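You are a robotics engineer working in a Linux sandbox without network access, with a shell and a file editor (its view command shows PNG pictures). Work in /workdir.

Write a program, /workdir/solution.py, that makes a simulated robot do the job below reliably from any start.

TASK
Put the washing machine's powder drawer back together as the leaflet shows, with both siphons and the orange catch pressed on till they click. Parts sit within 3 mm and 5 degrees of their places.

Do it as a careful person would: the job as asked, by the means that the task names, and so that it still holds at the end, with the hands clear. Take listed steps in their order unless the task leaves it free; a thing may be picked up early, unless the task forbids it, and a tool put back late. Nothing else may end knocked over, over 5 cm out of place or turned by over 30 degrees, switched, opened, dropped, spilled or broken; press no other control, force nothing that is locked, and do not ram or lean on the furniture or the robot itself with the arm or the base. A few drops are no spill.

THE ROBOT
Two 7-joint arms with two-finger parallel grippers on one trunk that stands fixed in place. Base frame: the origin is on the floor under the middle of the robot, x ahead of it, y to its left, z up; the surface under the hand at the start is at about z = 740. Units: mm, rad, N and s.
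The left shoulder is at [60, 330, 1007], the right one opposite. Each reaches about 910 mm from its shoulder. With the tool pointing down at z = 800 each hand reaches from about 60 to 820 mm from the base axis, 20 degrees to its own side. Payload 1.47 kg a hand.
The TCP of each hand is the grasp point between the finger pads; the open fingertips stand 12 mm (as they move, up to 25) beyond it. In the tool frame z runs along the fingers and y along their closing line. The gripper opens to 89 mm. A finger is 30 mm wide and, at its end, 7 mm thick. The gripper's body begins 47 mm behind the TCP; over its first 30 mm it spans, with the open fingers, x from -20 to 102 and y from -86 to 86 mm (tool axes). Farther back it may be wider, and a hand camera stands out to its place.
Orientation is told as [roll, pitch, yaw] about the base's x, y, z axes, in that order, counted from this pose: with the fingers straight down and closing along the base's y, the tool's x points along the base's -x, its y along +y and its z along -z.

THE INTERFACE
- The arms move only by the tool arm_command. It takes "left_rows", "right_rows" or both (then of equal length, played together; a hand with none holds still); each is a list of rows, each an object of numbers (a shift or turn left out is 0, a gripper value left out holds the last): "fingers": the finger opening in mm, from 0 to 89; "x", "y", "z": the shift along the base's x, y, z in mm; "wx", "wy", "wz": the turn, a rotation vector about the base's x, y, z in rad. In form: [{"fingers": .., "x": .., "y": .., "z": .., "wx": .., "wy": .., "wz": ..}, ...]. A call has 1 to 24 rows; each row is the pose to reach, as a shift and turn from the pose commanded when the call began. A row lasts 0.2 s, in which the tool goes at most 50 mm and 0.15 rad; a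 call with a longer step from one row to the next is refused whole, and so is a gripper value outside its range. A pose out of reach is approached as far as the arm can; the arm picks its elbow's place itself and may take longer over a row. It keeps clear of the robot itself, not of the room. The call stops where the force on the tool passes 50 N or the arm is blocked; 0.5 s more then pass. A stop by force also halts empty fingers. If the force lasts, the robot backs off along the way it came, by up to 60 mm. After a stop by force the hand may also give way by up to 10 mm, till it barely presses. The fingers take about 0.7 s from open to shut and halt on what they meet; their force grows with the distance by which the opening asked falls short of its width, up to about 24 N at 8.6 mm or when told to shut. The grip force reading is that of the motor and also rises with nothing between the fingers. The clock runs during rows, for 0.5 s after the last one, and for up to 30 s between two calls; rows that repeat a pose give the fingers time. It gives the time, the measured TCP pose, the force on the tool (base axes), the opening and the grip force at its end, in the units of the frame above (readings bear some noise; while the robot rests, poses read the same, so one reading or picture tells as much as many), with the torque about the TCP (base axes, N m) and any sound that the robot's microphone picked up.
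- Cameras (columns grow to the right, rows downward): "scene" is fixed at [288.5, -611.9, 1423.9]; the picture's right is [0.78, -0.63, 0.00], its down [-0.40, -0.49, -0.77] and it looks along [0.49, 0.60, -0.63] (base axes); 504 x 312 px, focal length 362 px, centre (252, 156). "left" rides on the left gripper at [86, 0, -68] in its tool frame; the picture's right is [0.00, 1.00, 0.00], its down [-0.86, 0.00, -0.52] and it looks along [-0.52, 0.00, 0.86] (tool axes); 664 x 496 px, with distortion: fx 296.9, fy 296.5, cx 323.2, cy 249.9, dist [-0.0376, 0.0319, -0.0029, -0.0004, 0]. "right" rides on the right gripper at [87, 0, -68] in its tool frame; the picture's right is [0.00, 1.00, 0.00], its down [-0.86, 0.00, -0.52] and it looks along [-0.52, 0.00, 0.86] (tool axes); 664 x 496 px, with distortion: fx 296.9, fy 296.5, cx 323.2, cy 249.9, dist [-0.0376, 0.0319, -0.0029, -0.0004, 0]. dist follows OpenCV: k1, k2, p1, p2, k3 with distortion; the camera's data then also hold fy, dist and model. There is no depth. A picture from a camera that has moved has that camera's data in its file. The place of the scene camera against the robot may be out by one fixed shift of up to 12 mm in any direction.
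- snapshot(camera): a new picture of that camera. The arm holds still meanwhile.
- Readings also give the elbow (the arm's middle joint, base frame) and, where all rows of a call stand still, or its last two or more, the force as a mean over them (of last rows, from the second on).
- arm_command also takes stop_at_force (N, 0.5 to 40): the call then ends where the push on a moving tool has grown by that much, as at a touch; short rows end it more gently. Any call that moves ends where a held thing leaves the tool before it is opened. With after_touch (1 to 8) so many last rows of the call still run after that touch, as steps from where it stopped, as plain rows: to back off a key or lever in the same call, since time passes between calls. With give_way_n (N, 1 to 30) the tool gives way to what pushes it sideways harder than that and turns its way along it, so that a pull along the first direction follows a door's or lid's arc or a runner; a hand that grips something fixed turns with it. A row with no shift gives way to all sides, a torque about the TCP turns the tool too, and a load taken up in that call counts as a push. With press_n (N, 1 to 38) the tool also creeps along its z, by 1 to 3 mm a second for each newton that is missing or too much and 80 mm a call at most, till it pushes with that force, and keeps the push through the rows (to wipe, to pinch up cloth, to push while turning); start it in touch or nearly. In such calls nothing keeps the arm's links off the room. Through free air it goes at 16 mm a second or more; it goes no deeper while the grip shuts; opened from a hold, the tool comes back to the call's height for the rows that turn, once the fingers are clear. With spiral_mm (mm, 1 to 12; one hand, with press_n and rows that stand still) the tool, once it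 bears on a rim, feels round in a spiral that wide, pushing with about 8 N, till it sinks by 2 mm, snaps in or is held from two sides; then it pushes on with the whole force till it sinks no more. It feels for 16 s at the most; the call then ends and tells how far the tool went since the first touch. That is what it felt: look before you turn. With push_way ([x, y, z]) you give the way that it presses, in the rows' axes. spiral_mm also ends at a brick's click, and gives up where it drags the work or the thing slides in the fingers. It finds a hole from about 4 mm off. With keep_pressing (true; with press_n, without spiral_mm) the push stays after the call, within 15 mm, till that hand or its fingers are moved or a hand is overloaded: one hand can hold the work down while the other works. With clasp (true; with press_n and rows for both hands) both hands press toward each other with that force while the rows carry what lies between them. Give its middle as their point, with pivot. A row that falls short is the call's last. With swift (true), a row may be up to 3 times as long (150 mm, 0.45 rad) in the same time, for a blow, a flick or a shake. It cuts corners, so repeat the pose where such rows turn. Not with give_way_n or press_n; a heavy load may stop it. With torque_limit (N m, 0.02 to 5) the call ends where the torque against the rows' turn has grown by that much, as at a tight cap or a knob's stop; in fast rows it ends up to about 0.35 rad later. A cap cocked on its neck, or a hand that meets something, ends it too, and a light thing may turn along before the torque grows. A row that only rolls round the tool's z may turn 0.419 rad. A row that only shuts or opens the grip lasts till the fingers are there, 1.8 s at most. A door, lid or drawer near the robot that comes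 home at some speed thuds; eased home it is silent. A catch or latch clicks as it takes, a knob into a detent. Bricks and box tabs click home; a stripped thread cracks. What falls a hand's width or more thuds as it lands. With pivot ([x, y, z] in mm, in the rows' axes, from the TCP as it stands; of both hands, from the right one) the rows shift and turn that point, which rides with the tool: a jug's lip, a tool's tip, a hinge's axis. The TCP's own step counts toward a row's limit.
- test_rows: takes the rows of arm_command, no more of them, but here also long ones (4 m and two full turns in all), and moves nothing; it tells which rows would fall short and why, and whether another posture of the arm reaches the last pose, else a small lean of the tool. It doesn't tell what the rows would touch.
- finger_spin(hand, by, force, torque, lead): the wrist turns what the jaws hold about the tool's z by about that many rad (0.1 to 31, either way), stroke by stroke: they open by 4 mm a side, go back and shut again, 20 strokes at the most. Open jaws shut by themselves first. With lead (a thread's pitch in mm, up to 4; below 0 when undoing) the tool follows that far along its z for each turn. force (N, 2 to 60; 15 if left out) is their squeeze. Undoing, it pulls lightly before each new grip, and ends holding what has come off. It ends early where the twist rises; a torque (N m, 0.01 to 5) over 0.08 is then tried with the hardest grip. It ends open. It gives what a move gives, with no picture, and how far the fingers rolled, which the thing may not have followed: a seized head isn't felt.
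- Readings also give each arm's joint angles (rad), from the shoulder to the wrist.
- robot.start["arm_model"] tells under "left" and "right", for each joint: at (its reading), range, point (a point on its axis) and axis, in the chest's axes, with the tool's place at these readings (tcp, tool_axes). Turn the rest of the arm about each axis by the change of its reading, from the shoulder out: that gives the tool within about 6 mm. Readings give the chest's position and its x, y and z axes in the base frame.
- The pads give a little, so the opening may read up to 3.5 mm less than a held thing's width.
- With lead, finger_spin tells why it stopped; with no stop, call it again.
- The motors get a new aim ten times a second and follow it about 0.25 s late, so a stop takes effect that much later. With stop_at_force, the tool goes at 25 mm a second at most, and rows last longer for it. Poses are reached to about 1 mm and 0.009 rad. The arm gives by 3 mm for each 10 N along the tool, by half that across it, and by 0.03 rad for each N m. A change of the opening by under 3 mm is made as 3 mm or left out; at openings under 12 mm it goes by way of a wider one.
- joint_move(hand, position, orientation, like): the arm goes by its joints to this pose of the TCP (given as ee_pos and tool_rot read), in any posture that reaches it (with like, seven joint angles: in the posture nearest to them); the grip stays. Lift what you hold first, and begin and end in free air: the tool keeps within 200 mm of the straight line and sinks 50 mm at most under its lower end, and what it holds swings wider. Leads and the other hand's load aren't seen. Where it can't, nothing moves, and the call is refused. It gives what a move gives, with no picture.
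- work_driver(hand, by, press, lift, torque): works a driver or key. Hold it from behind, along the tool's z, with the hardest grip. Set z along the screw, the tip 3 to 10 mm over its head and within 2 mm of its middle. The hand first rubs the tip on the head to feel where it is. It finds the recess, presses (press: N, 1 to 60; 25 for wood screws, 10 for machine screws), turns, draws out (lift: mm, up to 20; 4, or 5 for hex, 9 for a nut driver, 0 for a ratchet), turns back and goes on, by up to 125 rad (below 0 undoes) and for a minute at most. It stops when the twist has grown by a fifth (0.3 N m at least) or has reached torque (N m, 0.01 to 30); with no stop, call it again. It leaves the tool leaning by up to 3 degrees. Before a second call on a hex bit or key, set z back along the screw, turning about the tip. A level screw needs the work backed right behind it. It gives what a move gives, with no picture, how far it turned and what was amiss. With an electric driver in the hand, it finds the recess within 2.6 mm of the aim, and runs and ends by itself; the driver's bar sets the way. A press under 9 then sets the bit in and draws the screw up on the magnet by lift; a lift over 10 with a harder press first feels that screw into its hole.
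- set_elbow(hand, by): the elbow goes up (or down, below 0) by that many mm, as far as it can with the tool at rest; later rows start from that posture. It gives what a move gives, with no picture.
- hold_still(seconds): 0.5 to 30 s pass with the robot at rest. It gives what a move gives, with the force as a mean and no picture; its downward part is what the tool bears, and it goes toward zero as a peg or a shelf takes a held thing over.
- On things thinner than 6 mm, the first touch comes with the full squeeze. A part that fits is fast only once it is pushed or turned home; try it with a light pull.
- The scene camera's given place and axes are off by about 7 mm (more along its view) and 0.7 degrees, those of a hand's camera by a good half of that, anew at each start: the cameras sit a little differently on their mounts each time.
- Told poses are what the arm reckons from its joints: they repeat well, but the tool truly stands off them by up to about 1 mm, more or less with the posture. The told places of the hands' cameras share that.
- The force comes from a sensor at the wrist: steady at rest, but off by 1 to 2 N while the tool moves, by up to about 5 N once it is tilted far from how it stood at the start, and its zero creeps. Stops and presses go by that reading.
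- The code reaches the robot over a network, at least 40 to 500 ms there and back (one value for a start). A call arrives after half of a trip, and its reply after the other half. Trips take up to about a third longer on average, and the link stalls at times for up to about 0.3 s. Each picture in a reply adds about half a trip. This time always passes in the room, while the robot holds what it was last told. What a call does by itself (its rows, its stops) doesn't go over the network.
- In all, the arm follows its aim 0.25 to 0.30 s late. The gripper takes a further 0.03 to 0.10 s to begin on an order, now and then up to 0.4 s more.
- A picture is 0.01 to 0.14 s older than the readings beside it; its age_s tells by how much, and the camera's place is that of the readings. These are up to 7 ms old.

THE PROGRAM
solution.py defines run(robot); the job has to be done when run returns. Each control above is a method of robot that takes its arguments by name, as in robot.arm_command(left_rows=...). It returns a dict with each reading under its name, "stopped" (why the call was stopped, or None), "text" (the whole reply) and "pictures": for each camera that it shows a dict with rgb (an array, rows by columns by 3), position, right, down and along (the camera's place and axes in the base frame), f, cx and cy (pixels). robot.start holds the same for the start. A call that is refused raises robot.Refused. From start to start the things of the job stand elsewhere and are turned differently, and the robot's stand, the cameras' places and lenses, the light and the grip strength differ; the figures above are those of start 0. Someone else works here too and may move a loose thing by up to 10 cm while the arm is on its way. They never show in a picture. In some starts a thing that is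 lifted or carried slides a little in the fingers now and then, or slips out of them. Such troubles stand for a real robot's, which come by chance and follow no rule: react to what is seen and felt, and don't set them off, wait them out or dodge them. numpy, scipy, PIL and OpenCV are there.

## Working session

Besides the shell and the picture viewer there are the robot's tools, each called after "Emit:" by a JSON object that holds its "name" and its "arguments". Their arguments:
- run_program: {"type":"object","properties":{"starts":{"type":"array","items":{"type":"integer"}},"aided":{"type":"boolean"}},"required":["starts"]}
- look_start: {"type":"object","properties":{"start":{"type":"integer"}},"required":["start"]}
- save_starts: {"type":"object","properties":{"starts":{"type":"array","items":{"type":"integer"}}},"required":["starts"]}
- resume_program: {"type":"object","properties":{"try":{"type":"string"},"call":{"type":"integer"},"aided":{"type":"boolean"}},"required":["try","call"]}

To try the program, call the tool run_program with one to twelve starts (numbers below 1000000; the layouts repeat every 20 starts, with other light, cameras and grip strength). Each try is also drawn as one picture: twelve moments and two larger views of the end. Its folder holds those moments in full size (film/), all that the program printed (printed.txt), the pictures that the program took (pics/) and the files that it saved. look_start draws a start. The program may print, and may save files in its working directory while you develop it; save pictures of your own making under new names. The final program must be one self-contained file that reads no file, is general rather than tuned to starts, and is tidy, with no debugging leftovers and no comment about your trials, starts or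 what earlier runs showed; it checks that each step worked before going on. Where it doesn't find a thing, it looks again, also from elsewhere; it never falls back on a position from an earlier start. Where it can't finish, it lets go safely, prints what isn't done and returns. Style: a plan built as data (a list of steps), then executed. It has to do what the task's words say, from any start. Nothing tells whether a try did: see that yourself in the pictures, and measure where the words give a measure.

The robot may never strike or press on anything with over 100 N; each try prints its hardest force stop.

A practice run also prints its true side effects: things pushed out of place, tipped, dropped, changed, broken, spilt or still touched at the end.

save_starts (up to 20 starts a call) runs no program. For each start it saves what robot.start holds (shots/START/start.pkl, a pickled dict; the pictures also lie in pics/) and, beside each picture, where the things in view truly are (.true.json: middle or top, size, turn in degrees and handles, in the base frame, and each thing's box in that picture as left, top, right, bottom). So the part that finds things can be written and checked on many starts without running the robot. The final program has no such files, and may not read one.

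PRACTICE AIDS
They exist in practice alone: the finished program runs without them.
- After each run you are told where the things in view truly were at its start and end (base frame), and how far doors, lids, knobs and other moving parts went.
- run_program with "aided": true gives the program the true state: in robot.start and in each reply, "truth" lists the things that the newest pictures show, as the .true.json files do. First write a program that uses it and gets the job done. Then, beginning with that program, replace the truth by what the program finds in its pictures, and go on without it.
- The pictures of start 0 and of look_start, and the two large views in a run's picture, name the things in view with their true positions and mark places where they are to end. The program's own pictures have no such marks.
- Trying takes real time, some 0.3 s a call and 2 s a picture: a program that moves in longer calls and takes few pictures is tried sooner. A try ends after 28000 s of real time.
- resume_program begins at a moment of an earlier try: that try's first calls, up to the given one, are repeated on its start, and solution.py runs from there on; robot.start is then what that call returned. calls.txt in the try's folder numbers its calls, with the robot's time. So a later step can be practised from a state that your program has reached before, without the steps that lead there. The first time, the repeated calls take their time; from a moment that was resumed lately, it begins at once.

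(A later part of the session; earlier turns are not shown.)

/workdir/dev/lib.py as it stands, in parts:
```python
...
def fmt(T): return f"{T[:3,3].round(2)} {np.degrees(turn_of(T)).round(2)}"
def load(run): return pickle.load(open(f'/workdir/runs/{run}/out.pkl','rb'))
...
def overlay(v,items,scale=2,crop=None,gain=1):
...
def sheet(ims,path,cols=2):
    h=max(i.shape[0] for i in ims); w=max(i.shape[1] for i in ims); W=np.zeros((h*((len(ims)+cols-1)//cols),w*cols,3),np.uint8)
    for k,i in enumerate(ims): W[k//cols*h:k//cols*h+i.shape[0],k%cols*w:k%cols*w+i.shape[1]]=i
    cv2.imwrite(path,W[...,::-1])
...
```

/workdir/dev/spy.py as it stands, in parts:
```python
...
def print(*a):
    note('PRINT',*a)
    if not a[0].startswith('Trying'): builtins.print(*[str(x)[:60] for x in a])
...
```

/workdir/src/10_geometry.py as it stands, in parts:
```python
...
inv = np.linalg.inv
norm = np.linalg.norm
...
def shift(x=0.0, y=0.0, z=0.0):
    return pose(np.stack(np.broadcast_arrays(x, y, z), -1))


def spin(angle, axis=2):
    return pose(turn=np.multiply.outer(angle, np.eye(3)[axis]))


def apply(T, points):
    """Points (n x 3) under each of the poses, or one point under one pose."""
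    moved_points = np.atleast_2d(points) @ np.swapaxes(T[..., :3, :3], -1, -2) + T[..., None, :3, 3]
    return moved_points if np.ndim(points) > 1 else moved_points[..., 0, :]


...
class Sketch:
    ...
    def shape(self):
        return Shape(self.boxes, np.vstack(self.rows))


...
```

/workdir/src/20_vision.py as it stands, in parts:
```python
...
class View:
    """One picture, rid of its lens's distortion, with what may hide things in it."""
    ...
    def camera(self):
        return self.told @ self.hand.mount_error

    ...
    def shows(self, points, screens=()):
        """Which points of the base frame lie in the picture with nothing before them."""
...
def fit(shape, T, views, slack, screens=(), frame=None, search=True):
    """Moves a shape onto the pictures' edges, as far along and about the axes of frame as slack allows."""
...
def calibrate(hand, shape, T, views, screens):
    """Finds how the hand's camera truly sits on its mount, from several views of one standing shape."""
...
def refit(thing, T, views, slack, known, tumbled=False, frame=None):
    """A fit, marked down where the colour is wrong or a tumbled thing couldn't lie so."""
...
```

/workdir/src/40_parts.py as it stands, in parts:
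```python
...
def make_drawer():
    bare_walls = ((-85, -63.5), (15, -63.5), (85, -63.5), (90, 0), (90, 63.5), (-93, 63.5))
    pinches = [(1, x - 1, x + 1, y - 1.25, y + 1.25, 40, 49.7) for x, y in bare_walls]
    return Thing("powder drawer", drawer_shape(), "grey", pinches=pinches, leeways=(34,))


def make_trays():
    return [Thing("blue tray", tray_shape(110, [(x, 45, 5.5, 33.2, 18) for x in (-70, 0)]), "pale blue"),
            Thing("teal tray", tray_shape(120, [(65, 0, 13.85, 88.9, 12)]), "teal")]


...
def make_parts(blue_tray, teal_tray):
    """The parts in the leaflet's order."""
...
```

View /workdir/runs/035_start314/film.png

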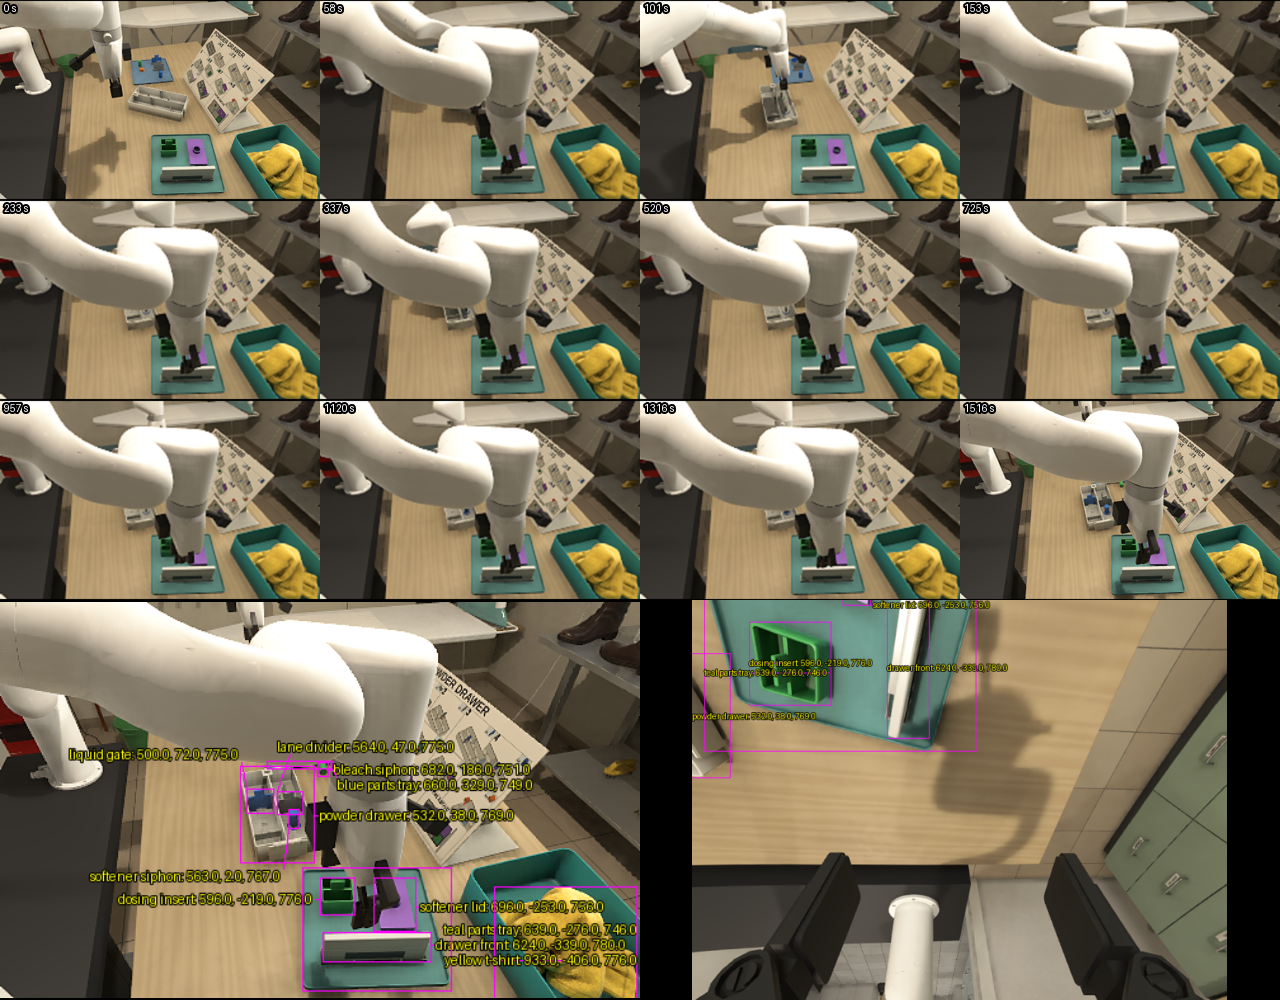

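```bash
cd /workdir && cat src/20_vision.py
```

```text
# ---------------------------------------------------------------- pictures

# Each colour is a stretch in the plane of log(red / green) and log(blue / green).
# The last one lies between two others and takes no pixels from them.
COLOURS = {
    "wood": ((0.09, -0.15), (0.2, -0.3)), "grey": ((0.0, -0.03), (-0.07, 0.1)),
    "pale blue": ((-0.2, 0.19), (-0.26, 0.23)), "teal": ((-0.27, 0.03), (-1.0, 0.05)),
    "blue": ((-0.1, 0.29), (-1.2, 0.85)), "green": ((-0.25, -0.17), (-1.6, -1.1)),
    "purple": ((0.07, 0.22), (0.5, 0.95)), "orange": ((0.35, -0.45), (0.75, -1.3)),
    "yellow": ((0.12, -0.55), (0.3, -1.6)), "paper": ((-0.03, 0.04), (0.06, -0.09)),
}


class View:
    """One picture, rid of its lens's distortion, with what may hide things in it."""

    def __init__(self, picture, hand):
        self.hand, self.screens, self.bystanders, self.told = hand, [], [], np.eye(4)
        self.told[:3] = np.transpose([picture[key] for key in ("right", "down", "along", "position")])
        self.told = pose(self.told[:3, 3], turn_of(self.told))
        self.focal, self.centre = picture["f"], np.array([picture["cx"], picture["cy"]])
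        self.size = np.array(picture["rgb"].shape[1::-1])
        lens, pinhole = (np.array([[self.focal, 0, self.centre[0]], [0, fy, self.centre[1]], [0, 0, 1.0]])
                         for fy in (picture.get("fy", self.focal), self.focal))
        maps = cv2.initUndistortRectifyMap(lens, np.array(picture.get("dist", np.zeros(5)), float), None, pinhole,
                                           tuple(self.size), cv2.CV_32FC1)
        self.image = cv2.GaussianBlur(sample(picture["rgb"].astype(np.float32), np.dstack(maps)), (0, 0), 0.6).clip(0, 255)

    @property
    def camera(self):
        return self.told @ self.hand.mount_error

    def pixels(self, C):
        """Projects points given in the camera's frame."""
        return C[..., :2] / np.maximum(C[..., 2:], 1.0) * self.focal + self.centre

    def inside(self, uv):
        return ((uv > 6) & (uv < self.size - 7)).all(-1)

    def cells(self, uv):
        """Row and column of the nearest pixel."""
        return tuple((uv[..., k] + 0.5).clip(0, self.size[k] - 1).astype(int) for k in (1, 0))

    def at(self, image, points):
        """An image's values where points of the base frame appear in it."""
        return image[self.cells(self.pixels(apply(inv(self.camera), points)))]

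    def shows(self, points, screens=()):
        """Which points of the base frame lie in the picture with nothing before them."""
        camera = self.camera
        shown = self.inside(self.pixels(apply(inv(camera), points)))
        for T, solid in (*self.screens, *self.bystanders, *screens):
            back = inv(T)
            shown[shown] = ~solid.hides(apply(back, camera[:3, 3]), apply(back, points[shown]))
        return shown

    @cached_property
    def masks(self):
        """For each of COLOURS, the pixels nearest to it, with the light's tint taken from the wooden top."""
        logs = np.log(self.image + 4)
        chroma = logs[..., ::2] - logs[..., 1:2]
        wood = (np.abs(chroma - (0.14, -0.22)) < 0.11).all(2) & (self.image[..., 1] > 90)
        chroma -= (np.median(chroma[wood], 0) if wood.mean() > 0.03 else np.array([0.14, -0.22])) - (0.105, -0.17)
        distances = []
        for a, b in np.array(list(COLOURS.values()), np.float32):
            t = ((chroma - a) @ (b - a) / ((b - a) @ (b - a))).clip(0, 1)
            distances.append(norm(chroma - a - t[..., None] * (b - a), axis=2))
        return dict(zip(COLOURS, distances <= np.min(distances[:-1], 0)))

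    @cached_property
    def backdrop(self):
        """The pixels on what only stands by, such as the leaflet with its drawings of the parts."""
        covered = np.zeros(self.image.shape[:2], np.uint8)
        for T, shape in self.bystanders:
            C = apply(inv(self.camera) @ T, shape.points)
            if (C[:, 2] > 20).any():
                cv2.fillConvexPoly(covered, cv2.convexHull(self.pixels(C[C[:, 2] > 20]).astype(np.int32)), 1)
        return cv2.dilate(covered, np.ones((9, 9))) > 0

    def mask(self, thing):
        """The pixels in any of a thing's colours; while it is not yet made out, none of the backdrop."""
        return np.any([self.masks[piece.colour] for piece in (thing, *thing.pieces)], 0) & ~(self.backdrop & thing.vague)

    @cached_property
    def contours(self):
        """The edge pixels, and which of eight directions each one faces."""
        soft = cv2.GaussianBlur(255 * (self.image / 255) ** 0.7, (0, 0), 0.6)
        dx, dy = cv2.Sobel(soft, -1, 1, 0), cv2.Sobel(soft, -1, 0, 1)
        angle = np.arctan2(2 * (dx * dy).sum(2), (dx * dx - dy * dy).sum(2)) / 2
        return cv2.Canny(soft.astype(np.uint8), 14, 28, L2gradient=True) > 0, angle * 8 / np.pi % 8

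    def slopes(self, uv, normal, span):
        """How sharply the colour changes at every half pixel along each normal, span pixels to either side."""
        line = uv[:, None] + np.arange(-span - 1, span + 1.1, 0.5)[:, None] * normal[:, None]
        aside = normal[:, None, ::-1] * (1.2, -1.2)
        colours = sum(sample(self.image, line + k * aside) for k in (-1, 0, 1)) / 3
        return norm(colours[:, 2:] - colours[:, :-2], axis=2)

    def edge_terms(self, C, along):
        """For edge points in the camera's frame: pixel, normal, pixels per mm across it, foreshortening."""
        depth = np.maximum(C[..., 2:], 1.0)
        xy = C[..., :2] / depth
        tangent = along[..., :2] - xy * along[..., 2:]
        length = norm(tangent, axis=-1, keepdims=True) + 1e-9
        normal = tangent[..., ::-1] / length * np.array([1, -1], C.dtype)
        gain = np.concatenate([normal, -(normal * xy).sum(-1, keepdims=True)], -1) * self.focal / depth
        return self.pixels(C), normal, gain, length[..., 0]

    def outline(self, shape, T, screens=()):
        """Pixel, normal, pixels per mm and place in the camera's frame of the shape's edge points that show."""
        M = inv(self.camera) @ T
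        index = shape.visible(inv(M)[:3, 3])
        index = index[self.shows(apply(T, shape.lifted[index]), screens)]
        C = apply(M, shape.points[index])
        *terms, length = self.edge_terms(C, shape.along[index] @ M[:3, :3].T)
        return [term[length > 0.25] for term in (*terms, C)]


def sample(image, uv):
    uv = uv.astype(np.float32)
    return cv2.remap(image, uv[..., 0], uv[..., 1], cv2.INTER_CUBIC, borderMode=cv2.BORDER_REPLICATE)


# ---------------------------------------------------------------- fitting a shape near a known pose


def twist_rows(gain, points):
    return np.concatenate([gain, np.cross(points, gain)], -1)


class Edges:
    """The pictures' edges about a shape's outline, and how a small move along and about frame shifts it."""

    def __init__(self, shape, T, views, frame, span, screens):
        slopes, by_shape, by_camera = [np.zeros((0, 4 * span + 3))], [np.zeros((0, 6))], [np.zeros((0, 6))]
        for view in views:
            uv, normal, gain, C = view.outline(shape, T, screens)
            if len(uv):
                K = inv(frame) @ view.camera
                slopes.append(view.slopes(uv, normal, span))
                by_shape.append(twist_rows(gain @ K[:3, :3].T, apply(K, C)))
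                by_camera.append(-twist_rows(gain, C))
        slope, self.by_shape, self.by_camera = np.vstack(slopes), np.vstack(by_shape), np.vstack(by_camera)
        before, at, after = slope[:, :-2], slope[:, 1:-1], slope[:, 2:]
        self.span, self.count, self.sharpness = span, len(slope), at * ((at > before) & (at >= after))
        between = (self.sharpness > 0) * 0.25 * (before - after) / np.minimum(before - 2 * at + after, -1e-6)
        self.offsets = np.arange(-span, span + 0.1, 0.5) + between
        self.weights = np.clip((self.sharpness - 2) / 7, 0, 1)

    def search(self, slack):
        """The move within slack that lays most of the outline on edges, by a swarm that draws together."""
        rng = np.random.default_rng(0)
        rows = rng.permutation(self.count)[:400]
        J, marks = (self.by_shape[rows] * slack).astype(np.float32), np.sqrt(self.weights[rows]).astype(np.float32)
        swarm, stiff = rng.normal(size=(6000, 6)) * rng.uniform(0.2, 1.3, (6000, 1)), J.T @ J / len(J)
        wide = np.pad(marks, ((0, 0), (13, 13)))
        for blur in (2.5, 2, 1.5, 1.2, 1, 0.8, 0.7):
            bell = np.exp(-0.5 * (np.arange(-12, 13) / 2 / blur) ** 2)
            merit = np.max([b * wide[:, k:k + marks.shape[1] + 2] for k, b in enumerate(bell)], 0)
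            cells = np.clip(2 * (swarm.astype(np.float32) @ J.T + self.span) + 1.5, 0, merit.shape[1] - 1).astype(int)
            score = merit[np.arange(len(J)), cells].mean(1) - 0.006 * (swarm ** 2).sum(1)
            best = swarm[np.argsort(-score)[:60]]
            stir = rng.multivariate_normal(np.zeros(6), inv(stiff * 2 / blur ** 2 + 4 * np.eye(6)), 1500)
            swarm = np.vstack([best, np.repeat(best, 25, axis=0) + stir])
        return best[0] * slack

    def solve(self, J, reach, slack, strain):
        """A least-squares step onto the nearest edges, against the springs of slack, and its score."""
        merit = np.minimum(self.sharpness, 25) * np.exp(-0.5 * (self.offsets / reach) ** 2)
        nearest = np.arange(self.count), merit.argmax(1)
        offset, weight = self.offsets[nearest], self.weights[nearest] * (merit[nearest] > 0.3)
        step = robust_step(J, offset, weight, reach, slack, strain)
        return step, float(np.mean(np.sqrt(weight) * np.exp(-0.5 * ((offset - J @ step) / 0.6) ** 2)))


def robust_step(J, offset, weight, reach, slack, strain):
    springs, step = np.diag(np.asarray(slack, float) ** -2), np.zeros(J.shape[1])
    for _ in range(3):
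        w = weight / (1 + ((offset - J @ step) / (0.45 * reach)) ** 2)
        step = np.linalg.solve(J.T @ (J * w[:, None]) + springs, J.T @ (w * offset) - springs @ strain)
    return step


def moved(T, frame, step):
    return frame @ pose(step[:3], step[3:]) @ inv(frame) @ T


@dataclass
class Sighting:
    T: np.ndarray
    score: float = 0.0  # the share of the outline that lies on edges
    count: int = 0      # how many points of the outline show


def fit(shape, T, views, slack, screens=(), frame=None, search=True):
    """Moves a shape onto the pictures' edges, as far along and about the axes of frame as slack allows."""
    frame, strain = shift(*apply(T, shape.middle)) if frame is None else frame, np.zeros(6)
    for reach in (None, 1.5, 1.2, 1, 0.8)[0 if search else 1:]:
        edges = Edges(shape, T, views, frame, 6 if reach else 45, screens)
        if edges.count < 20:
            return Sighting(T)
        step, score = edges.solve(edges.by_shape, reach, slack, strain) if reach else (edges.search(slack), 0.0)
        T, strain = moved(T, frame, step), strain + step
    return Sighting(T, score, edges.count)


def calibrate(hand, shape, T, views, screens):
    """Finds how the hand's camera truly sits on its mount, from several views of one standing shape."""
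    slack, strain = (4, 4, 4, 0.01, 0.01, 0.01, 20, 20, 0.002, 1e-4, 1e-4, 0.2), np.zeros(12)
    marks = (shape.middle + np.vstack([np.eye(3), -np.eye(3)]) * (100, 60, 25)).repeat(3, axis=0)
    gain = np.tile(np.diag([10.0, 10, 5]), (6, 1))
    seen = [(view, fit(shape, T, [view], (6, 6, 6, 0.01, 0.01, 0.03), screens)) for view in views]
    seen = [(view, apply(inv(view.camera) @ found.T, marks)) for view, found in seen if found.score > 0.45]
    if len(seen) < 3:
        return Sighting(T)
    for reach in (None, None, None, 1.5, 1.2, 1, 0.8):
        if reach:
            edges = Edges(shape, T, views, T, 6, screens)
            step, score = edges.solve(np.hstack([edges.by_camera, edges.by_shape]), reach, slack, strain)
        else:
            placed = [inv(view.camera) @ T for view, _ in seen]
            J = np.block([[-twist_rows(gain, apply(M, marks)), twist_rows(gain @ M[:3, :3], marks)] for M in placed])
            offset = np.concatenate([(gain * (C - apply(M, marks))).sum(1) for (_, C), M in zip(seen, placed)])
            step = robust_step(J, offset, np.ones(len(J)), 25, slack, strain)
        T, strain = moved(T, T, step[6:]), strain + step
        hand.mount_error = hand.mount_error @ pose(step[:3], step[3:6])
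    return Sighting(T, score, edges.count)


# ---------------------------------------------------------------- finding a thing anywhere in a region


class Clues:
    """What one picture offers for a thing, leaving out the edges of the things known."""

    def __init__(self, view, thing, known):
        self.view, self.back, self.mask = view, inv(view.camera), view.mask(thing)
        edges, bearing = view.contours
        taken = np.zeros(edges.shape, np.uint8)
        for T, shape in known:
            uv, normal, gain, _ = view.outline(shape, T)
            run = normal[:, ::-1] * (1, -1) * norm(gain[:, :2], axis=1, keepdims=True) * np.median(shape.spacing) * 0.6
            cv2.polylines(taken, np.stack([uv - run, uv + run], 1).round().astype(np.int32), False, 1, 2)
        solid = cv2.morphologyEx(self.mask.astype(np.uint8), cv2.MORPH_OPEN, np.ones((2, 2)))
        edges = edges & (cv2.dilate(solid, np.ones((5, 5))) > 0) & (taken == 0)
        self.far = np.stack([cv2.distanceTransform(
            (~(edges & (np.abs((bearing - k + 4) % 8 - 4) < 1.1))).astype(np.uint8), cv2.DIST_L2, 5).clip(0, 99)
            for k in range(8)])

    def nearness(self, points, tolerance):
        """How near to an edge each point of the base frame appears, and whether it is in the picture."""
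        C = apply(self.back, points)
        uv = self.view.pixels(C)
        far = self.far.min(0)[self.view.cells(uv)] * C[:, 2] / self.view.focal
        return np.exp(-0.5 * (far / tolerance) ** 2), self.view.inside(uv)

    def match(self, shape, poses, tolerance, pull):
        """For many poses at once: outline on edges, outline in view, filling in colour, filling in view, pull."""
        view, M = self.view, (self.back @ poses).astype(np.float32)
        turn, at = M[:, :3, :3].transpose(0, 2, 1), M[:, None, :3, 3]
        index = shape.outlines[((-(turn @ M[:, :3, 3:])[..., 0] - shape.middle) @ DIRECTIONS.T).argmax(1)]
        C = shape.points.astype(np.float32)[index] @ turn + at
        uv, normal, gain, _ = view.edge_terms(C, shape.along.astype(np.float32)[index] @ turn)
        bearing = np.round(np.arctan2(normal[..., 1], normal[..., 0]) * 8 / np.pi).astype(int) % 8
        far, shown = self.far[(bearing, *view.cells(uv))], view.inside(uv)
        weight = shown / (1 + (far * C[..., 2] / view.focal / tolerance) ** 2)
        filling = view.pixels(shape.filling.astype(np.float32) @ turn + at)
        within = view.inside(filling)
        sums = [weight.sum(1), shown.sum(1), (self.mask[view.cells(filling)] & within).sum(1), within.sum(1)]
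        if pull:
            behind, ahead = (self.far[(bearing, *view.cells(uv + k * normal))] for k in (-1.5, 1.5))
            middle = shape.middle @ turn + at[:, 0]
            J = twist_rows(gain @ self.back[:3, :3], (C - middle[:, None]) @ self.back[:3, :3])
            weighted = (J * weight[..., None] ** 2).transpose(0, 2, 1)
            sums += [weighted @ J, weighted @ (far * np.clip((behind - ahead) / 2, -1, 1))[..., None]]
        return sums


def judge(clues, shape, poses, tolerance, slack=None):
    """Scores many poses; with slack, also pulls each one a step toward the edges."""
    chunks = np.array_split(poses, len(poses) // 3000 + 1)
    sums = [[sum(terms) for terms in zip(*(c.match(shape, chunk, tolerance, slack is not None) for c in clues))]
            for chunk in chunks]
    on_edges, outline, coloured, filling, *pull = (np.concatenate(terms) for terms in zip(*sums))
    score = on_edges / (outline + 20) * (0.3 + 0.7 * coloured / (filling + 1))
    if pull:
        step = np.linalg.solve(pull[0] + np.diag(np.asarray(slack, float) ** -2), pull[1])[..., 0]
        middle, poses = poses[:, :3, :3] @ shape.middle + poses[:, :3, 3], poses.copy()
        poses[:, :3, :3] = Rotation.from_rotvec(step[:, 3:]).as_matrix() @ poses[:, :3, :3]
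        poses[:, :3, 3] = middle + step[:, :3] - poses[:, :3, :3] @ shape.middle
    return score, poses


def guesses(shape, clues, region, rests, count):
    """Random poses that put some edge of the shape where all pictures have one: on its rests, or else any."""
    rng = np.random.default_rng(0)
    spots, weight = rng.uniform(*region, (200000, 3)), 1.0
    for clue in clues:
        near, shown = clue.nearness(spots, 2 + shape.radius / 20)
        weight = weight * np.where(shown, near + 0.01, 0.1)
    spots = spots[rng.choice(len(spots), count, p=weight / weight.sum())]
    if rests is None:
        poses, free = pose(turn=Rotation.from_quat(rng.normal(size=(count, 4))).as_rotvec()), slice(3)
    else:
        poses, free = spin(rng.uniform(0, 2 * np.pi, count)) @ rests[rng.integers(len(rests), size=count)], slice(2)
    touch = (poses[:, :3, :3] @ shape.points[rng.integers(len(shape.points), size=count), :, None])[..., 0]
    poses[:, free, 3] = (spots - touch)[:, free]
    return poses


def find(thing, views, region, known, rests, tumbled=False):
    """The likeliest pose of a thing in a region, among the known things: on one of its rests or, if tumbled, anyhow."""
    shape, clues = thing.shape, [Clues(view, thing, known) for view in views]
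    poses, reach = guesses(shape, clues, region, rests, 20000), 2 + shape.radius / 8
    slack = (4, 4, 4, 0.2, 0.2, 0.2) if tumbled else (4, 4, 0.01, 1e-4, 1e-4, 0.1)
    if tumbled:
        poses = np.concatenate([poses, guesses(shape, clues, region, None, 60000)])
    rounds = [(1.0, 2500), (1.0, 2000), (0.7, 1200), (0.7, 800), (0.5, 500), (0.5, 400), (0.3, 300), (0.2, 200)]
    for number, (share, keep) in enumerate(rounds):
        score, poses = judge(clues, shape, poses, max(reach * share, 1.2), slack if number else None)
        if tumbled and number > 2:
            score *= footing(shape, poses, known, 2 + reach * share)
        poses = poses[np.argsort(-score)[:keep]]
    finalists = []
    for T in poses:
        if len(finalists) < 4 and all(thing.apart(T, other) > 3 + shape.radius / 10 for other in finalists):
            finalists.append(T)
    finalists += [T for T in finalists[0] @ thing.mistaken_for if tumbled or abs(T[2, 2] - finalists[0][2, 2]) < 0.1]
    slack = (2, 2, 2, 0.04, 0.04, 0.04) if tumbled else (3, 3, 2, 0.005, 0.005, 0.04)
    return max((refit(thing, T, views, slack, known, tumbled) for T in finalists), key=evidence)


def clearance(solid, poses, known):
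    """The gap between a solid, at each of its poses, and the table or the nearest of the known things."""
    return np.min([solid.lowest(poses) - TABLE_Z, *(other.gaps(solid, inv(T) @ poses) for T, other in known)], 0)


def footing(shape, poses, known, tolerance):
    """Near 1 for the poses in which a shape rests on something, less where it floats or sinks in."""
    return 1 / (1 + (clearance(shape, poses, known) / (2 * tolerance)) ** 4)


def refit(thing, T, views, slack, known, tumbled=False, frame=None):
    """A fit, marked down where the colour is wrong or a tumbled thing couldn't lie so."""
    sighting = fit(thing.shape, T, views, slack, known, frame)
    filling, hits = apply(sighting.T, thing.shape.filling), []
    for view in views:
        shown = filling[view.shows(filling, known)]
        hits += list(view.at(view.mask(thing), shown))
    sighting.score *= min(1.0, 0.2 + 1.2 * np.mean(hits)) if hits else 0.5
    if tumbled:
        sighting.score *= footing(thing.shape, sighting.T[None], known, 3)[0]
    if thing.clicks:
        sighting.score *= 1 + 0.2 * socket_vote(sighting.T, views, known)
    return sighting


def socket_vote(T, views, known):
    """From -1 to 1: whether the underside has the dark middle of a socket, in the views that show it."""
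    votes = []
    for view in views:
        ray = unit((T - view.camera)[:3, 3])
        across = np.multiply.outer((-7.5, -1.5, 1.5, 7.5), unit(np.cross(T[:3, 2], ray)))
        points = (apply(T, np.outer(np.arange(-1, 3.1, 0.5), (0, 0, 1)))[:, None] + across).reshape(-1, 3)
        if T[:3, 2] @ ray > 0.25 and view.shows(points - 2 * T[:3, 2], known).all():
            light = view.at(view.image.max(2), points).reshape(-1, 4) + 1
            votes.append(np.tanh((0.76 - (light[:, 1:3].mean(1) / light[:, ::3].min(1)).min()) / 0.08))
    return np.mean(votes) if votes else 0.0


def evidence(sighting):
    return (sighting.score - 0.24) * (np.sqrt(sighting.count) if sighting.score > 0.24 else 1)
```

```bash
cd /workdir && cat dev/lib.py | head -70; cat dev/drop.py; grep -n joint_move runs/035_start314/calls.txt | awk '{printf "%s ", $1}'; echo; cat runs/035_start314/pics/006_left.json | tr -d ' \n' | cut -c1-700
```

```text
import pickle,sys,numpy as np,cv2,types,time,glob,json
src=''.join(open(f).read() for f in sorted(glob.glob('/workdir/src/[1-7]*.py')))
exec(src)
np.set_printoptions(suppress=True,precision=2,linewidth=160)
def fmt(T): return f"{T[:3,3].round(2)} {np.degrees(turn_of(T)).round(2)}"
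def load(run): return pickle.load(open(f'/workdir/runs/{run}/out.pkl','rb'))
def view_of(l,mount=None):
    v=View(l['pic'],types.SimpleNamespace(mount_error=l['mount_error'] if mount is None else mount,name=l['hand']) if l['hand'] else None)
    v.screens=[(s[0],Solid(np.stack([s[1],s[2]],-1))) for s in l['screens']]; v.tool=l['tool']; return v
def truth_of(l,name):
    r=next((t for t in l['truth'] if t['name']==name),None)
    if r is None: return None
    T=shift(*r['centre'][:2],r['foot_top_z'][0])@spin(np.radians(r['yaw']))
    return T@shift(-4.15) if name=='powder drawer' else T
def overlay(v,items,scale=2,crop=None,gain=1):
    im=cv2.resize(np.clip(v.image*float(gain),0,255).astype(np.uint8),None,fx=scale,fy=scale,interpolation=cv2.INTER_CUBIC); allp=[]
    for shape,T,col,screens in items:
        uv=(v.outline(shape,T,screens)[0]+.5)*scale-.5; allp.append(uv)
        for p in uv: cv2.circle(im,(int(p[0]*16),int(p[1]*16)),10,col,-1,cv2.LINE_AA,4)
    if crop=='auto':
        P=np.vstack(allp); a=np.maximum(P.min(0)-20,0).astype(int); b=(P.max(0)+20).astype(int); im=im[a[1]:b[1],a[0]:b[0]]
    elif crop: im=im[crop[1]*scale:crop[3]*scale,crop[0]*scale:crop[2]*scale]
    return im
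def sheet(ims,path,cols=2):
    h=max(i.shape[0] for i in ims); w=max(i.shape[1] for i in ims); W=np.zeros((h*((len(ims)+cols-1)//cols),w*cols,3),np.uint8)
    for k,i in enumerate(ims): W[k//cols*h:k//cols*h+i.shape[0],k%cols*w:k%cols*w+i.shape[1]]=i
    cv2.imwrite(path,W[...,::-1])
def zoom(v,c,r,n=300,items=(),gamma=.7):
    C=apply(inv(v.camera),[c]); u=v.pixels(C)[0]; s=r*v.focal/C[0,2]; k=n/(2*s)
    im=cv2.warpAffine(v.image,np.array([[k,0,n/2-k*u[0]],[0,k,n/2-k*u[1]]]),(n,n),flags=cv2.INTER_CUBIC).clip(0,255); im=(255*(im/255.)**gamma).astype(np.uint8)
    for shape,T,col in items:
        for p in (v.outline(shape,T)[0]-u)*k+n/2: cv2.circle(im,(int(p[0]*16),int(p[1]*16)),10,col,-1,cv2.LINE_AA,4)
    return im
OLD=['010_start2','010_start3','010_start4','011_start20','011_start21','011_start25','011_start26','011_start27','011_start28','011_start29','011_start30']


# ================================================================ DEV ONLY: drops on purpose, to practise recovery
DROPPED={}; CHANCE=0.6
_command=Hand.command
def command(self,rows,**o):
    if not hasattr(S,'rng'): S.rng=np.random.default_rng(int(S.robot.start['pictures']['scene']['rgb'].sum()))
    p=self.load; names=[f.name for f in traceback.extract_stack()]
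    if isinstance(p,Part) and 'travel' in names and 'insert' in names and 'gauge' not in names and len(rows)>6 and p.name not in DROPPED:
        far=[k for k,r in enumerate(rows[:-1]) if np.hypot(r['x'],r['y'])>15]
        if far and S.rng.random()<CHANCE:
            DROPPED[p.name]=1; k=int(S.rng.choice(far)); rows=[dict(r) for r in rows[:k+3]]; rows[max(k-1,0)]['fingers']=min(self.opening+12,89)
            note('DROP',p.name,'row',k); _command(self,rows,**o); r=_command(self,[{'fingers':0.}]); r['text']+=' the held thing left the tool'; r['stopped']='dropped'; return r
    return _command(self,rows,**o)
Hand.command=command
_carry_out=carry_out
def carry_out(job,step):
    if step.name.startswith('fit'):
        step.attempts=5; S.robot.n0=S.robot.n
        if not _carry_out(job,step):
            print('FAILED',step.name)
            try: job.withdraw()
            except Trouble: pass
        return True
    return _carry_out(job,step)
3:3 11:11 91:91 99:99 116:116 124:124 143:143 151:151 169:169 177:177 195:195 203:203 221:221 229:229 268:268 276:276 295:295 303:303 335:335 343:343 586:586 594:594 647:647 653:653 657:657 665:665 674:674 
{"position":[543.5,211.2,1185.9],"right":[0.0042,-1.0,0.0033],"down":[-0.9668,-0.0032,0.2558],"along":[-0.2558,-0.0042,-0.9667],"f":296.9,"cx":323.2,"cy":249.9,"fy":296.5,"dist":[-0.0376,0.0319,-0.0029,-0.0004,0],"model":"radial","age_s":0.018}
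```

```bash
cd /workdir && sed -n 68,145p runs/035_start314/calls.txt | awk '{printf "%s:%s:%s ", $1,$2,substr($4,1,4)}'; echo; ls runs/035_start314/pics/*.png | sed 's/.*\///' | head -90 | tr '\n' ' '
```

```text
68:180.5:snap 69:192.4:arm_ 70:195.0:arm_ 71:195.1:snap 72:199.7:arm_ 73:199.8:snap 74:206.6:arm_ 75:206.8:snap 76:210.0:arm_ 77:211.1:arm_ 78:213.4:arm_ 79:214.3:arm_ 80:218.0:arm_ 81:219.6:arm_ 82:225.3:arm_ 83:225.5:snap 84:229.1:arm_ 85:232.6:arm_ 86:232.8:snap 87:236.1:arm_ 88:236.3:snap 89:239.1:arm_ 90:240.4:arm_ 91:243.2:join 92:244.3:arm_ 93:244.5:snap 94:246.6:arm_ 95:246.7:snap 96:248.7:arm_ 97:248.9:snap 98:250.9:arm_ 99:253.2:join 100:255.1:arm_ 101:255.3:snap 102:257.4:arm_ 103:257.5:snap 104:259.7:arm_ 105:259.9:snap 106:261.9:arm_ 107:270.2:arm_ 108:273.0:arm_ 109:273.1:snap 110:278.3:arm_ 111:278.5:snap 112:281.9:arm_ 113:282.0:snap 114:284.9:arm_ 115:286.2:arm_ 116:289.9:join 117:291.0:arm_ 118:291.1:snap 119:293.2:arm_ 120:293.4:snap 121:295.4:arm_ 122:295.5:snap 123:297.3:arm_ 124:299.0:join 125:300.1:arm_ 126:300.2:snap 127:302.2:arm_ 128:302.4:snap 129:304.6:arm_ 130:304.7:snap 131:306.9:arm_ 132:316.5:arm_ 133:321.1:arm_ 134:321.3:snap 135:325.2:arm_ 136:328.6:arm_ 137:328.8:snap 138:333.0:arm_ 139:337.1:arm_ 140:337.2:snap 141:340.0:arm_ 142:341.3:arm_ 143:345.1:join 144:346.2:arm_ 145:346.4:snap 
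000_left.png 000_right.png 000_scene.png 006_left.png 008_left.png 011_left.png 016_right.png 018_right.png 021_right.png 026_left.png 036_left.png 039_left.png 041_left.png 045_left.png 048_left.png 052_right.png 056_right.png 060_right.png 064_right.png 066_right.png 071_left.png 074_left.png 078_left.png 082_right.png 084_right.png 088_right.png 092_left.png 094_left.png 097_left.png 106_left.png 110_left.png 112_left.png 117_left.png 120_left.png 122_left.png 126_right.png 128_right.png 131_right.png 135_left.png 138_left.png 140_left.png 145_left.png 148_left.png 150_left.png 154_right.png 156_right.png 158_right.png 163_left.png 166_left.png 170_left.png 175_left.png 177_left.png 179_left.png 184_right.png 186_right.png 188_right.png 193_left.png 196_left.png 198_left.png 203_left.png 206_left.png 208_left.png 212_right.png 214_right.png 216_right.png 221_left.png 224_left.png 226_left.png 232_left.png 234_left.png 236_left.png 240_right.png 242_right.png 244_right.png 249_left.png 252_left.png 254_left.png 259_left.png 262_left.png 264_left.png 268_right.png 270_right.png 272_right.png 277_left.png 280_left.png 282_left.png 284_left.png 286_left.png 290_left.png 292_left.png 
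```

```bash
cd /workdir && cat > dev/t314.py <<'E'
from lib import *
from PIL import Image
def pic(run,n):
    f=glob.glob(f'/workdir/runs/{run}/pics/{n:03d}_*.png')[0]; d=json.load(open(f[:-3]+'json')); d['rgb']=np.array(Image.open(f).convert('RGB')); return d
run='035_start314'
H=types.SimpleNamespace(mount_error=np.eye(4),name='left')
dr=make_drawer(); trays=make_trays(); parts=make_parts(*trays)
dr.T=shift(532,38,740)@spin(-np.pi/2)@shift(-4.15)
cal=[View(pic(run,n),H) for n in (36,39,41,45,48)]
s=calibrate(H,dr.shape,dr.T,cal,[]); print(s.score,s.count,fmt(s.T),fmt(H.mount_error)); dr.T=s.T
ims=[]
for ns in ((106,110,112),(135,138,140),(163,166,170)):
    vs=[View(pic(run,n),H) for n in ns]
    for n,v in zip(ns,vs):
        s=refit(dr,dr.T,[v],(2,2,.7,.004,.004,2/dr.shape.radius),[]); f=fit(dr.shape,dr.T,[v],(2,2,.7,.004,.004,2/dr.shape.radius),[])
        print(n,round(norm(v.camera[:3,3]-dr.centre)),v.shows(apply(dr.T,dr.shape.lifted[::7])).mean().round(2),round(s.score,2),round(f.score,2),s.count,fmt(inv(dr.T)@s.T))
        ims.append(overlay(v,[(dr.shape,s.T,(255,0,0),[])],scale=1))
sheet(ims[:6],'/tmp/a.png',3)
E
cd dev && python3 t314.py; cat ../src/40_parts.py
```

```text
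0.6631222040332935 4937 [528.34  47.61 740.  ] [  0.     0.   -89.93] [ 0.81 -1.22 -4.19] [-0.19  0.09 -0.02]
106 237 0.89 0.14 0.72 852 [-0.62  0.16  0.05] [0.05 0.06 0.03]
110 337 1.0 0.41 0.63 983 [-0.32 -0.56 -0.19] [-0.21  0.12  0.02]
112 291 1.0 0.13 0.67 1025 [-0.44 -0.32 -0.39] [-0.01  0.17  0.01]
135 338 1.0 0.53 0.66 983 [-0.25 -0.54 -0.33] [-0.21  0.2  -0.1 ]
138 271 1.0 0.13 0.66 1070 [-0.33 -0.24 -0.09] [0.01 0.1  0.06]
140 198 0.92 0.14 0.68 941 [-0.15 -0.36 -0.33] [-0.06  0.02 -0.09]
163 251 0.86 0.23 0.72 850 [-0.72  0.02 -0.15] [0.01 0.09 0.09]
166 328 1.0 0.17 0.66 1014 [-0.65 -0.03 -0.23] [-0.02  0.21 -0.03]
170 198 0.92 0.14 0.69 942 [-0.12 -0.13 -0.09] [-0.04  0.05 -0.06]
# ---------------------------------------------------------------- the things, their places and how to hold them

# G is the tool's pose in the thing's frame; the fingers come with opening and close on width.
GRIP = np.dtype([("G", float, (4, 4)), ("width", float), ("opening", float), ("cost", float)])


@dataclass(eq=False)
class Thing:
    name: str
    shape: Shape
    colour: str
    symmetry: int = 1        # how many turns about its z leave it looking the same
    pinches: tuple = ()      # boxes of it whose opposite faces can be squeezed, each as (axis, *box)
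    leeways: tuple = (16, 8)  # how much wider than those the fingers may come
    clicks: bool = False     # it has a socket underneath, by which it snaps onto a post
    stance: np.ndarray = field(default_factory=pose)  # how it stands on a level top
    faces_work: bool = False  # its back, along its y, is turned away from the drawer
    T: np.ndarray = None     # its pose when last known
    lost: bool = True        # it is no longer thought to be there
    vague: bool = True       # it has yet to be made out from close by
    sought: bool = False     # it has been looked for in vain
    pieces: list = field(default_factory=list)    # the parts fitted into it
    views: list = field(default_factory=list)     # the latest close views of it
    failures: list = field(default_factory=list)  # the grips by which it could not be taken

    @property
    def centre(self):
        return apply(self.T, self.shape.middle)

    @cached_property
    def twins(self):
        return spin(turns(self.symmetry))

    def apart(self, T, other):
        """How far any corner is from its place in the other pose."""
        corners = self.shape.bounds
        return norm(apply(inv(other) @ T @ self.twins, corners) - corners, axis=2).max(1).min()

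    @cached_property
    def mistaken_for(self):
        """The turns about its middle that leave its outer size much the same."""
        size, middle, flips = np.ptp(self.shape.bounds, axis=0), pose(self.shape.middle), [np.eye(4)]
        for flip in middle @ pose(turn=Rotation.create_group("O").as_rotvec()) @ inv(middle):
            if np.allclose(np.abs(flip[:3, :3]) @ size, size, rtol=0.22) and min(self.apart(flip, f) for f in flips) > 1:
                flips.append(flip)
        return np.array(flips)[1:]

    def covers(self, points, margin=0.0):
        """Which points lie over or under it."""
        if self.lost:
            return np.zeros(len(points), bool)
        return (np.abs(apply(inv(self.T), points) - self.shape.middle) < self.shape.hull.halves + margin)[:, :2].all(1)

    def assemble(self, bare_shape, pieces):
        """Takes the pieces into its outline, which changes where it can be gripped."""
        self.shape, self.pieces = bare_shape, pieces
        for piece in pieces:
            self.shape = self.shape.plus(piece.shape, piece.place)
        vars(self).pop("grips", None)

    def levelled(self, T):
        """The pose with one of the thing's axes made upright, where it nearly is."""
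        axis = T[:3, np.abs(T[2, :3]).argmax()]
        turn, middle = np.cross(axis, (0, 0, np.sign(axis[2]))), pose(apply(T, self.shape.middle))
        return middle @ pose(turn=turn) @ inv(middle) @ T if norm(turn) < 0.05 else T

    @cached_property
    def grips(self):
        grips = np.array([grip for axis, *box in self.pinches for grip in self.grips_on(axis, box)], GRIP)
        deeper = grips["G"] @ shift(z=1.2)
        grips = grips[for_grips(grips, lambda solid, k: self.shape.gaps(solid, deeper[k]), spare=3) > 0.1]
        turned = np.tile(grips, self.symmetry if self.symmetry > 2 else 1)
        turned["G"] = (self.twins[:len(turned) // len(grips), None] @ grips["G"]).reshape(-1, 4, 4)
        return turned

    def grips_on(self, axis, box):
        """The fingers come from all round the closing axis, more or less deep and to one side."""
        lo, hi = np.reshape(box, (3, 2)).T
        width, middle, axes = hi[axis] - lo[axis], (lo + hi) / 2, np.eye(3)
        face = np.array(list(product(*([middle[k]] if k == axis else np.linspace(lo[k], hi[k], 15) for k in range(3)))))
        for frame in facing(axes[(axis + 1) % 3], axes[(axis + 2) % 3], middle) @ spin(turns(24), 1):
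            x, _, z = apply(inv(frame), face).T
            steps = int((x.max() + 6) / 9)
            for aside, bite in product(np.arange(-steps, steps + 1) * 9, (3.4, 5, 7, 9.5, 13, 17)):
                under = np.abs(x - aside) < 14
                tip = z[under].min() + bite
                touch = under & (z < tip)
                cost = (110 / bite + 20 / (1 + norm(face[touch].std(0))) + 0.5 * abs(x[touch].mean() - aside)
                        + 0.15 * norm(face[touch].mean(0) - self.shape.middle) + 0.1 * abs(aside))
                G = frame @ shift(aside, 0, tip - tip_depth(width))
                for turned, leeway in product((G, G * (-1, -1, 1, 1)), self.leeways):
                    yield turned, width, min(width + leeway, 89), cost + 60 / leeway


@dataclass(eq=False)
class Part(Thing):
    """Its origin is under its middle as it stands in the drawer, and its axes are the drawer's."""
    tray: Thing = None
    place: tuple = ()      # its origin in the drawer's frame
    entry: float = 50.0    # the height of its origin where it first meets the drawer
    lead: float = 0.0      # how far along x it keeps from its place till it is past there
    lies_on: tuple = ()    # the axes about which it can be tipped onto a side
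    stands: bool = True    # it can be left standing without a holder
    presses: int = 0       # how often it has been pressed where it sits
    clicked: bool = False
    fitted: bool = False

    def rests(self, level, tipped):
        """Its poses on a level top: standing or, if tipped, on a side."""
        sides = [spin(side * np.pi / 2, axis) for axis in self.lies_on for side in (-1, 1)]
        poses = (np.reshape(sides, (-1, 1, 4, 4)) @ self.twins[:12]).reshape(-1, 4, 4) if tipped else np.eye(4)[None]
        poses = poses @ pose(-self.shape.middle)
        return shift(z=level - self.shape.lowest(poses) + 0.3) @ poses


def for_grips(grips, function, spare=0):
    """Gathers function(the gripper's solid, index) over each set of grips with the same finger openings."""
    results = np.zeros(len(grips))
    for width, opening in set(zip(grips["width"], grips["opening"])):
        index = np.flatnonzero((grips["width"] == width) & (grips["opening"] == opening))
        results[index] = function(gripper(width + spare, opening), index)
    return results


def with_cost(grips, extra):
    """Those grips that are still possible after an extra cost, the best first."""
    grips = grips.copy()
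    grips["cost"] += extra
    return grips[cheapest(grips["cost"])]


def cheapest(costs, count=None):
    """The indices of the lowest finite costs, in order."""
    order = np.argsort(costs, axis=None)[:count]
    return np.unravel_index(order[np.isfinite(costs.flat[order])], costs.shape)


def shortlist(costs, count):
    """The indices of so many finite costs: the lowest, and the others ever more thinly as they rise."""
    order = cheapest(costs.ravel())[0]
    if len(order) > count:
        even = np.arange(count)
        order = order[even + ((len(order) - count) * (even / count) ** 3).astype(int)]
    return np.unravel_index(order, costs.shape)


def make_drawer():
    bare_walls = ((-85, -63.5), (15, -63.5), (85, -63.5), (90, 0), (90, 63.5), (-93, 63.5))
    pinches = [(1, x - 1, x + 1, y - 1.25, y + 1.25, 40, 49.7) for x, y in bare_walls]
    return Thing("powder drawer", drawer_shape(), "grey", pinches=pinches, leeways=(34,))


def make_trays():
    return [Thing("blue tray", tray_shape(110, [(x, 45, 5.5, 33.2, 18) for x in (-70, 0)]), "pale blue"),
            Thing("teal tray", tray_shape(120, [(65, 0, 13.85, 88.9, 12)]), "teal")]


def make_bystanders():
    """The things that are only to be kept clear of, each with the room it is given."""
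    leaflet = Thing("leaflet", Sketch(8).block(-210, 210, 0, 3, 0, 297).shape(), "paper",
                    stance=spin(-0.47, 0), faces_work=True)
    tub = Thing("tub", Sketch(6).block(-145, 145, -110, 110, 0, 90, r=15, wall=5, floor=4).shape(), "teal", 2)
    return {leaflet: Solid([(-235, 235, -14, 60, 0, 315)]), tub: Solid([(-165, 165, -130, 130, 0, 115)])}


def make_parts(blue_tray, teal_tray):
    """The parts in the leaflet's order."""
    plate = dict(symmetry=2, tray=blue_tray, lies_on=(1,), stands=False, pinches=(
        (0, -2, 2, -11, 11, 30, 61.4), (0, -2, 2, -29, 29, 8, 43.8), (1, -2, 2, -29.5, 29.5, 1, 43.5),
        (1, -2, 2, -11.3, 11.3, 45, 61), (2, -2, 2, 13, 29, 0.4, 43.8), (2, -2, 2, -29, -13, 0.4, 43.8),
        (2, -2, 2, -2, 2, 0.4, 61.4)))
    siphon = dict(symmetry=24, tray=blue_tray, lies_on=(1,), entry=40, clicks=True, pinches=(
        (1, -1, 1, -10.5, 10.5, 0.3, 37.5), (2, -7, 7, -7, 7, 0.3, 37.5)))
    return [
        Part("lane divider", plate_shape(), "grey", place=(-5, LANE_Y, 4), **plate),
        Part("liquid gate", plate_shape(notch=7.2), "blue", place=(-30, -LANE_Y, 4), **plate),
        Part("softener siphon", siphon_shape(), "blue", place=(40, LANE_Y, 8), **siphon),
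        Part("bleach siphon", siphon_shape(), "green", place=(-60, LANE_Y, 8), **siphon),
        Part("dosing insert", insert_shape(), "green", 2, tray=teal_tray, place=(94, -LANE_Y, 4), lead=-2, lies_on=(0, 1),
             pinches=((0, -2, 2, -12, 12, 40, 63.1), (0, -27.45, 27.45, -24, 24, 1, 39.7),
                      (1, -23, 23, -29.2, 29.2, 1, 39.7), (1, -2, 2, -12.4, 12.4, 41, 63))),
        Part("softener lid", lid_shape(), "purple", 2, tray=teal_tray, place=(67, LANE_Y, 42.3),
             pinches=((0, -14.5, 14.5, -1, 1, 11, 24), (1, -1, 1, -14.5, 14.5, 11, 24), (1, -54, 54, -31.5, 31.5, 8, 10.8))),
        Part("release catch", catch_shape(), "orange", 2, tray=blue_tray, place=(-112, 0, 50), entry=58, lies_on=(0, 1),
             clicks=True, pinches=[(axis, -10.05, 10.05, -12, 12, 0, 13.5) for axis in range(3)]),
        Part("drawer front", front_shape(), "grey", tray=teal_tray, place=(135.7, 0, 1.5), lead=0.5, lies_on=(1,),
             stands=False, pinches=((0, -1.7, 10, -83, 83, 2, 70.8), (2, -1.7, 10, -83, 83, 0.2, 72))),
    ]
```

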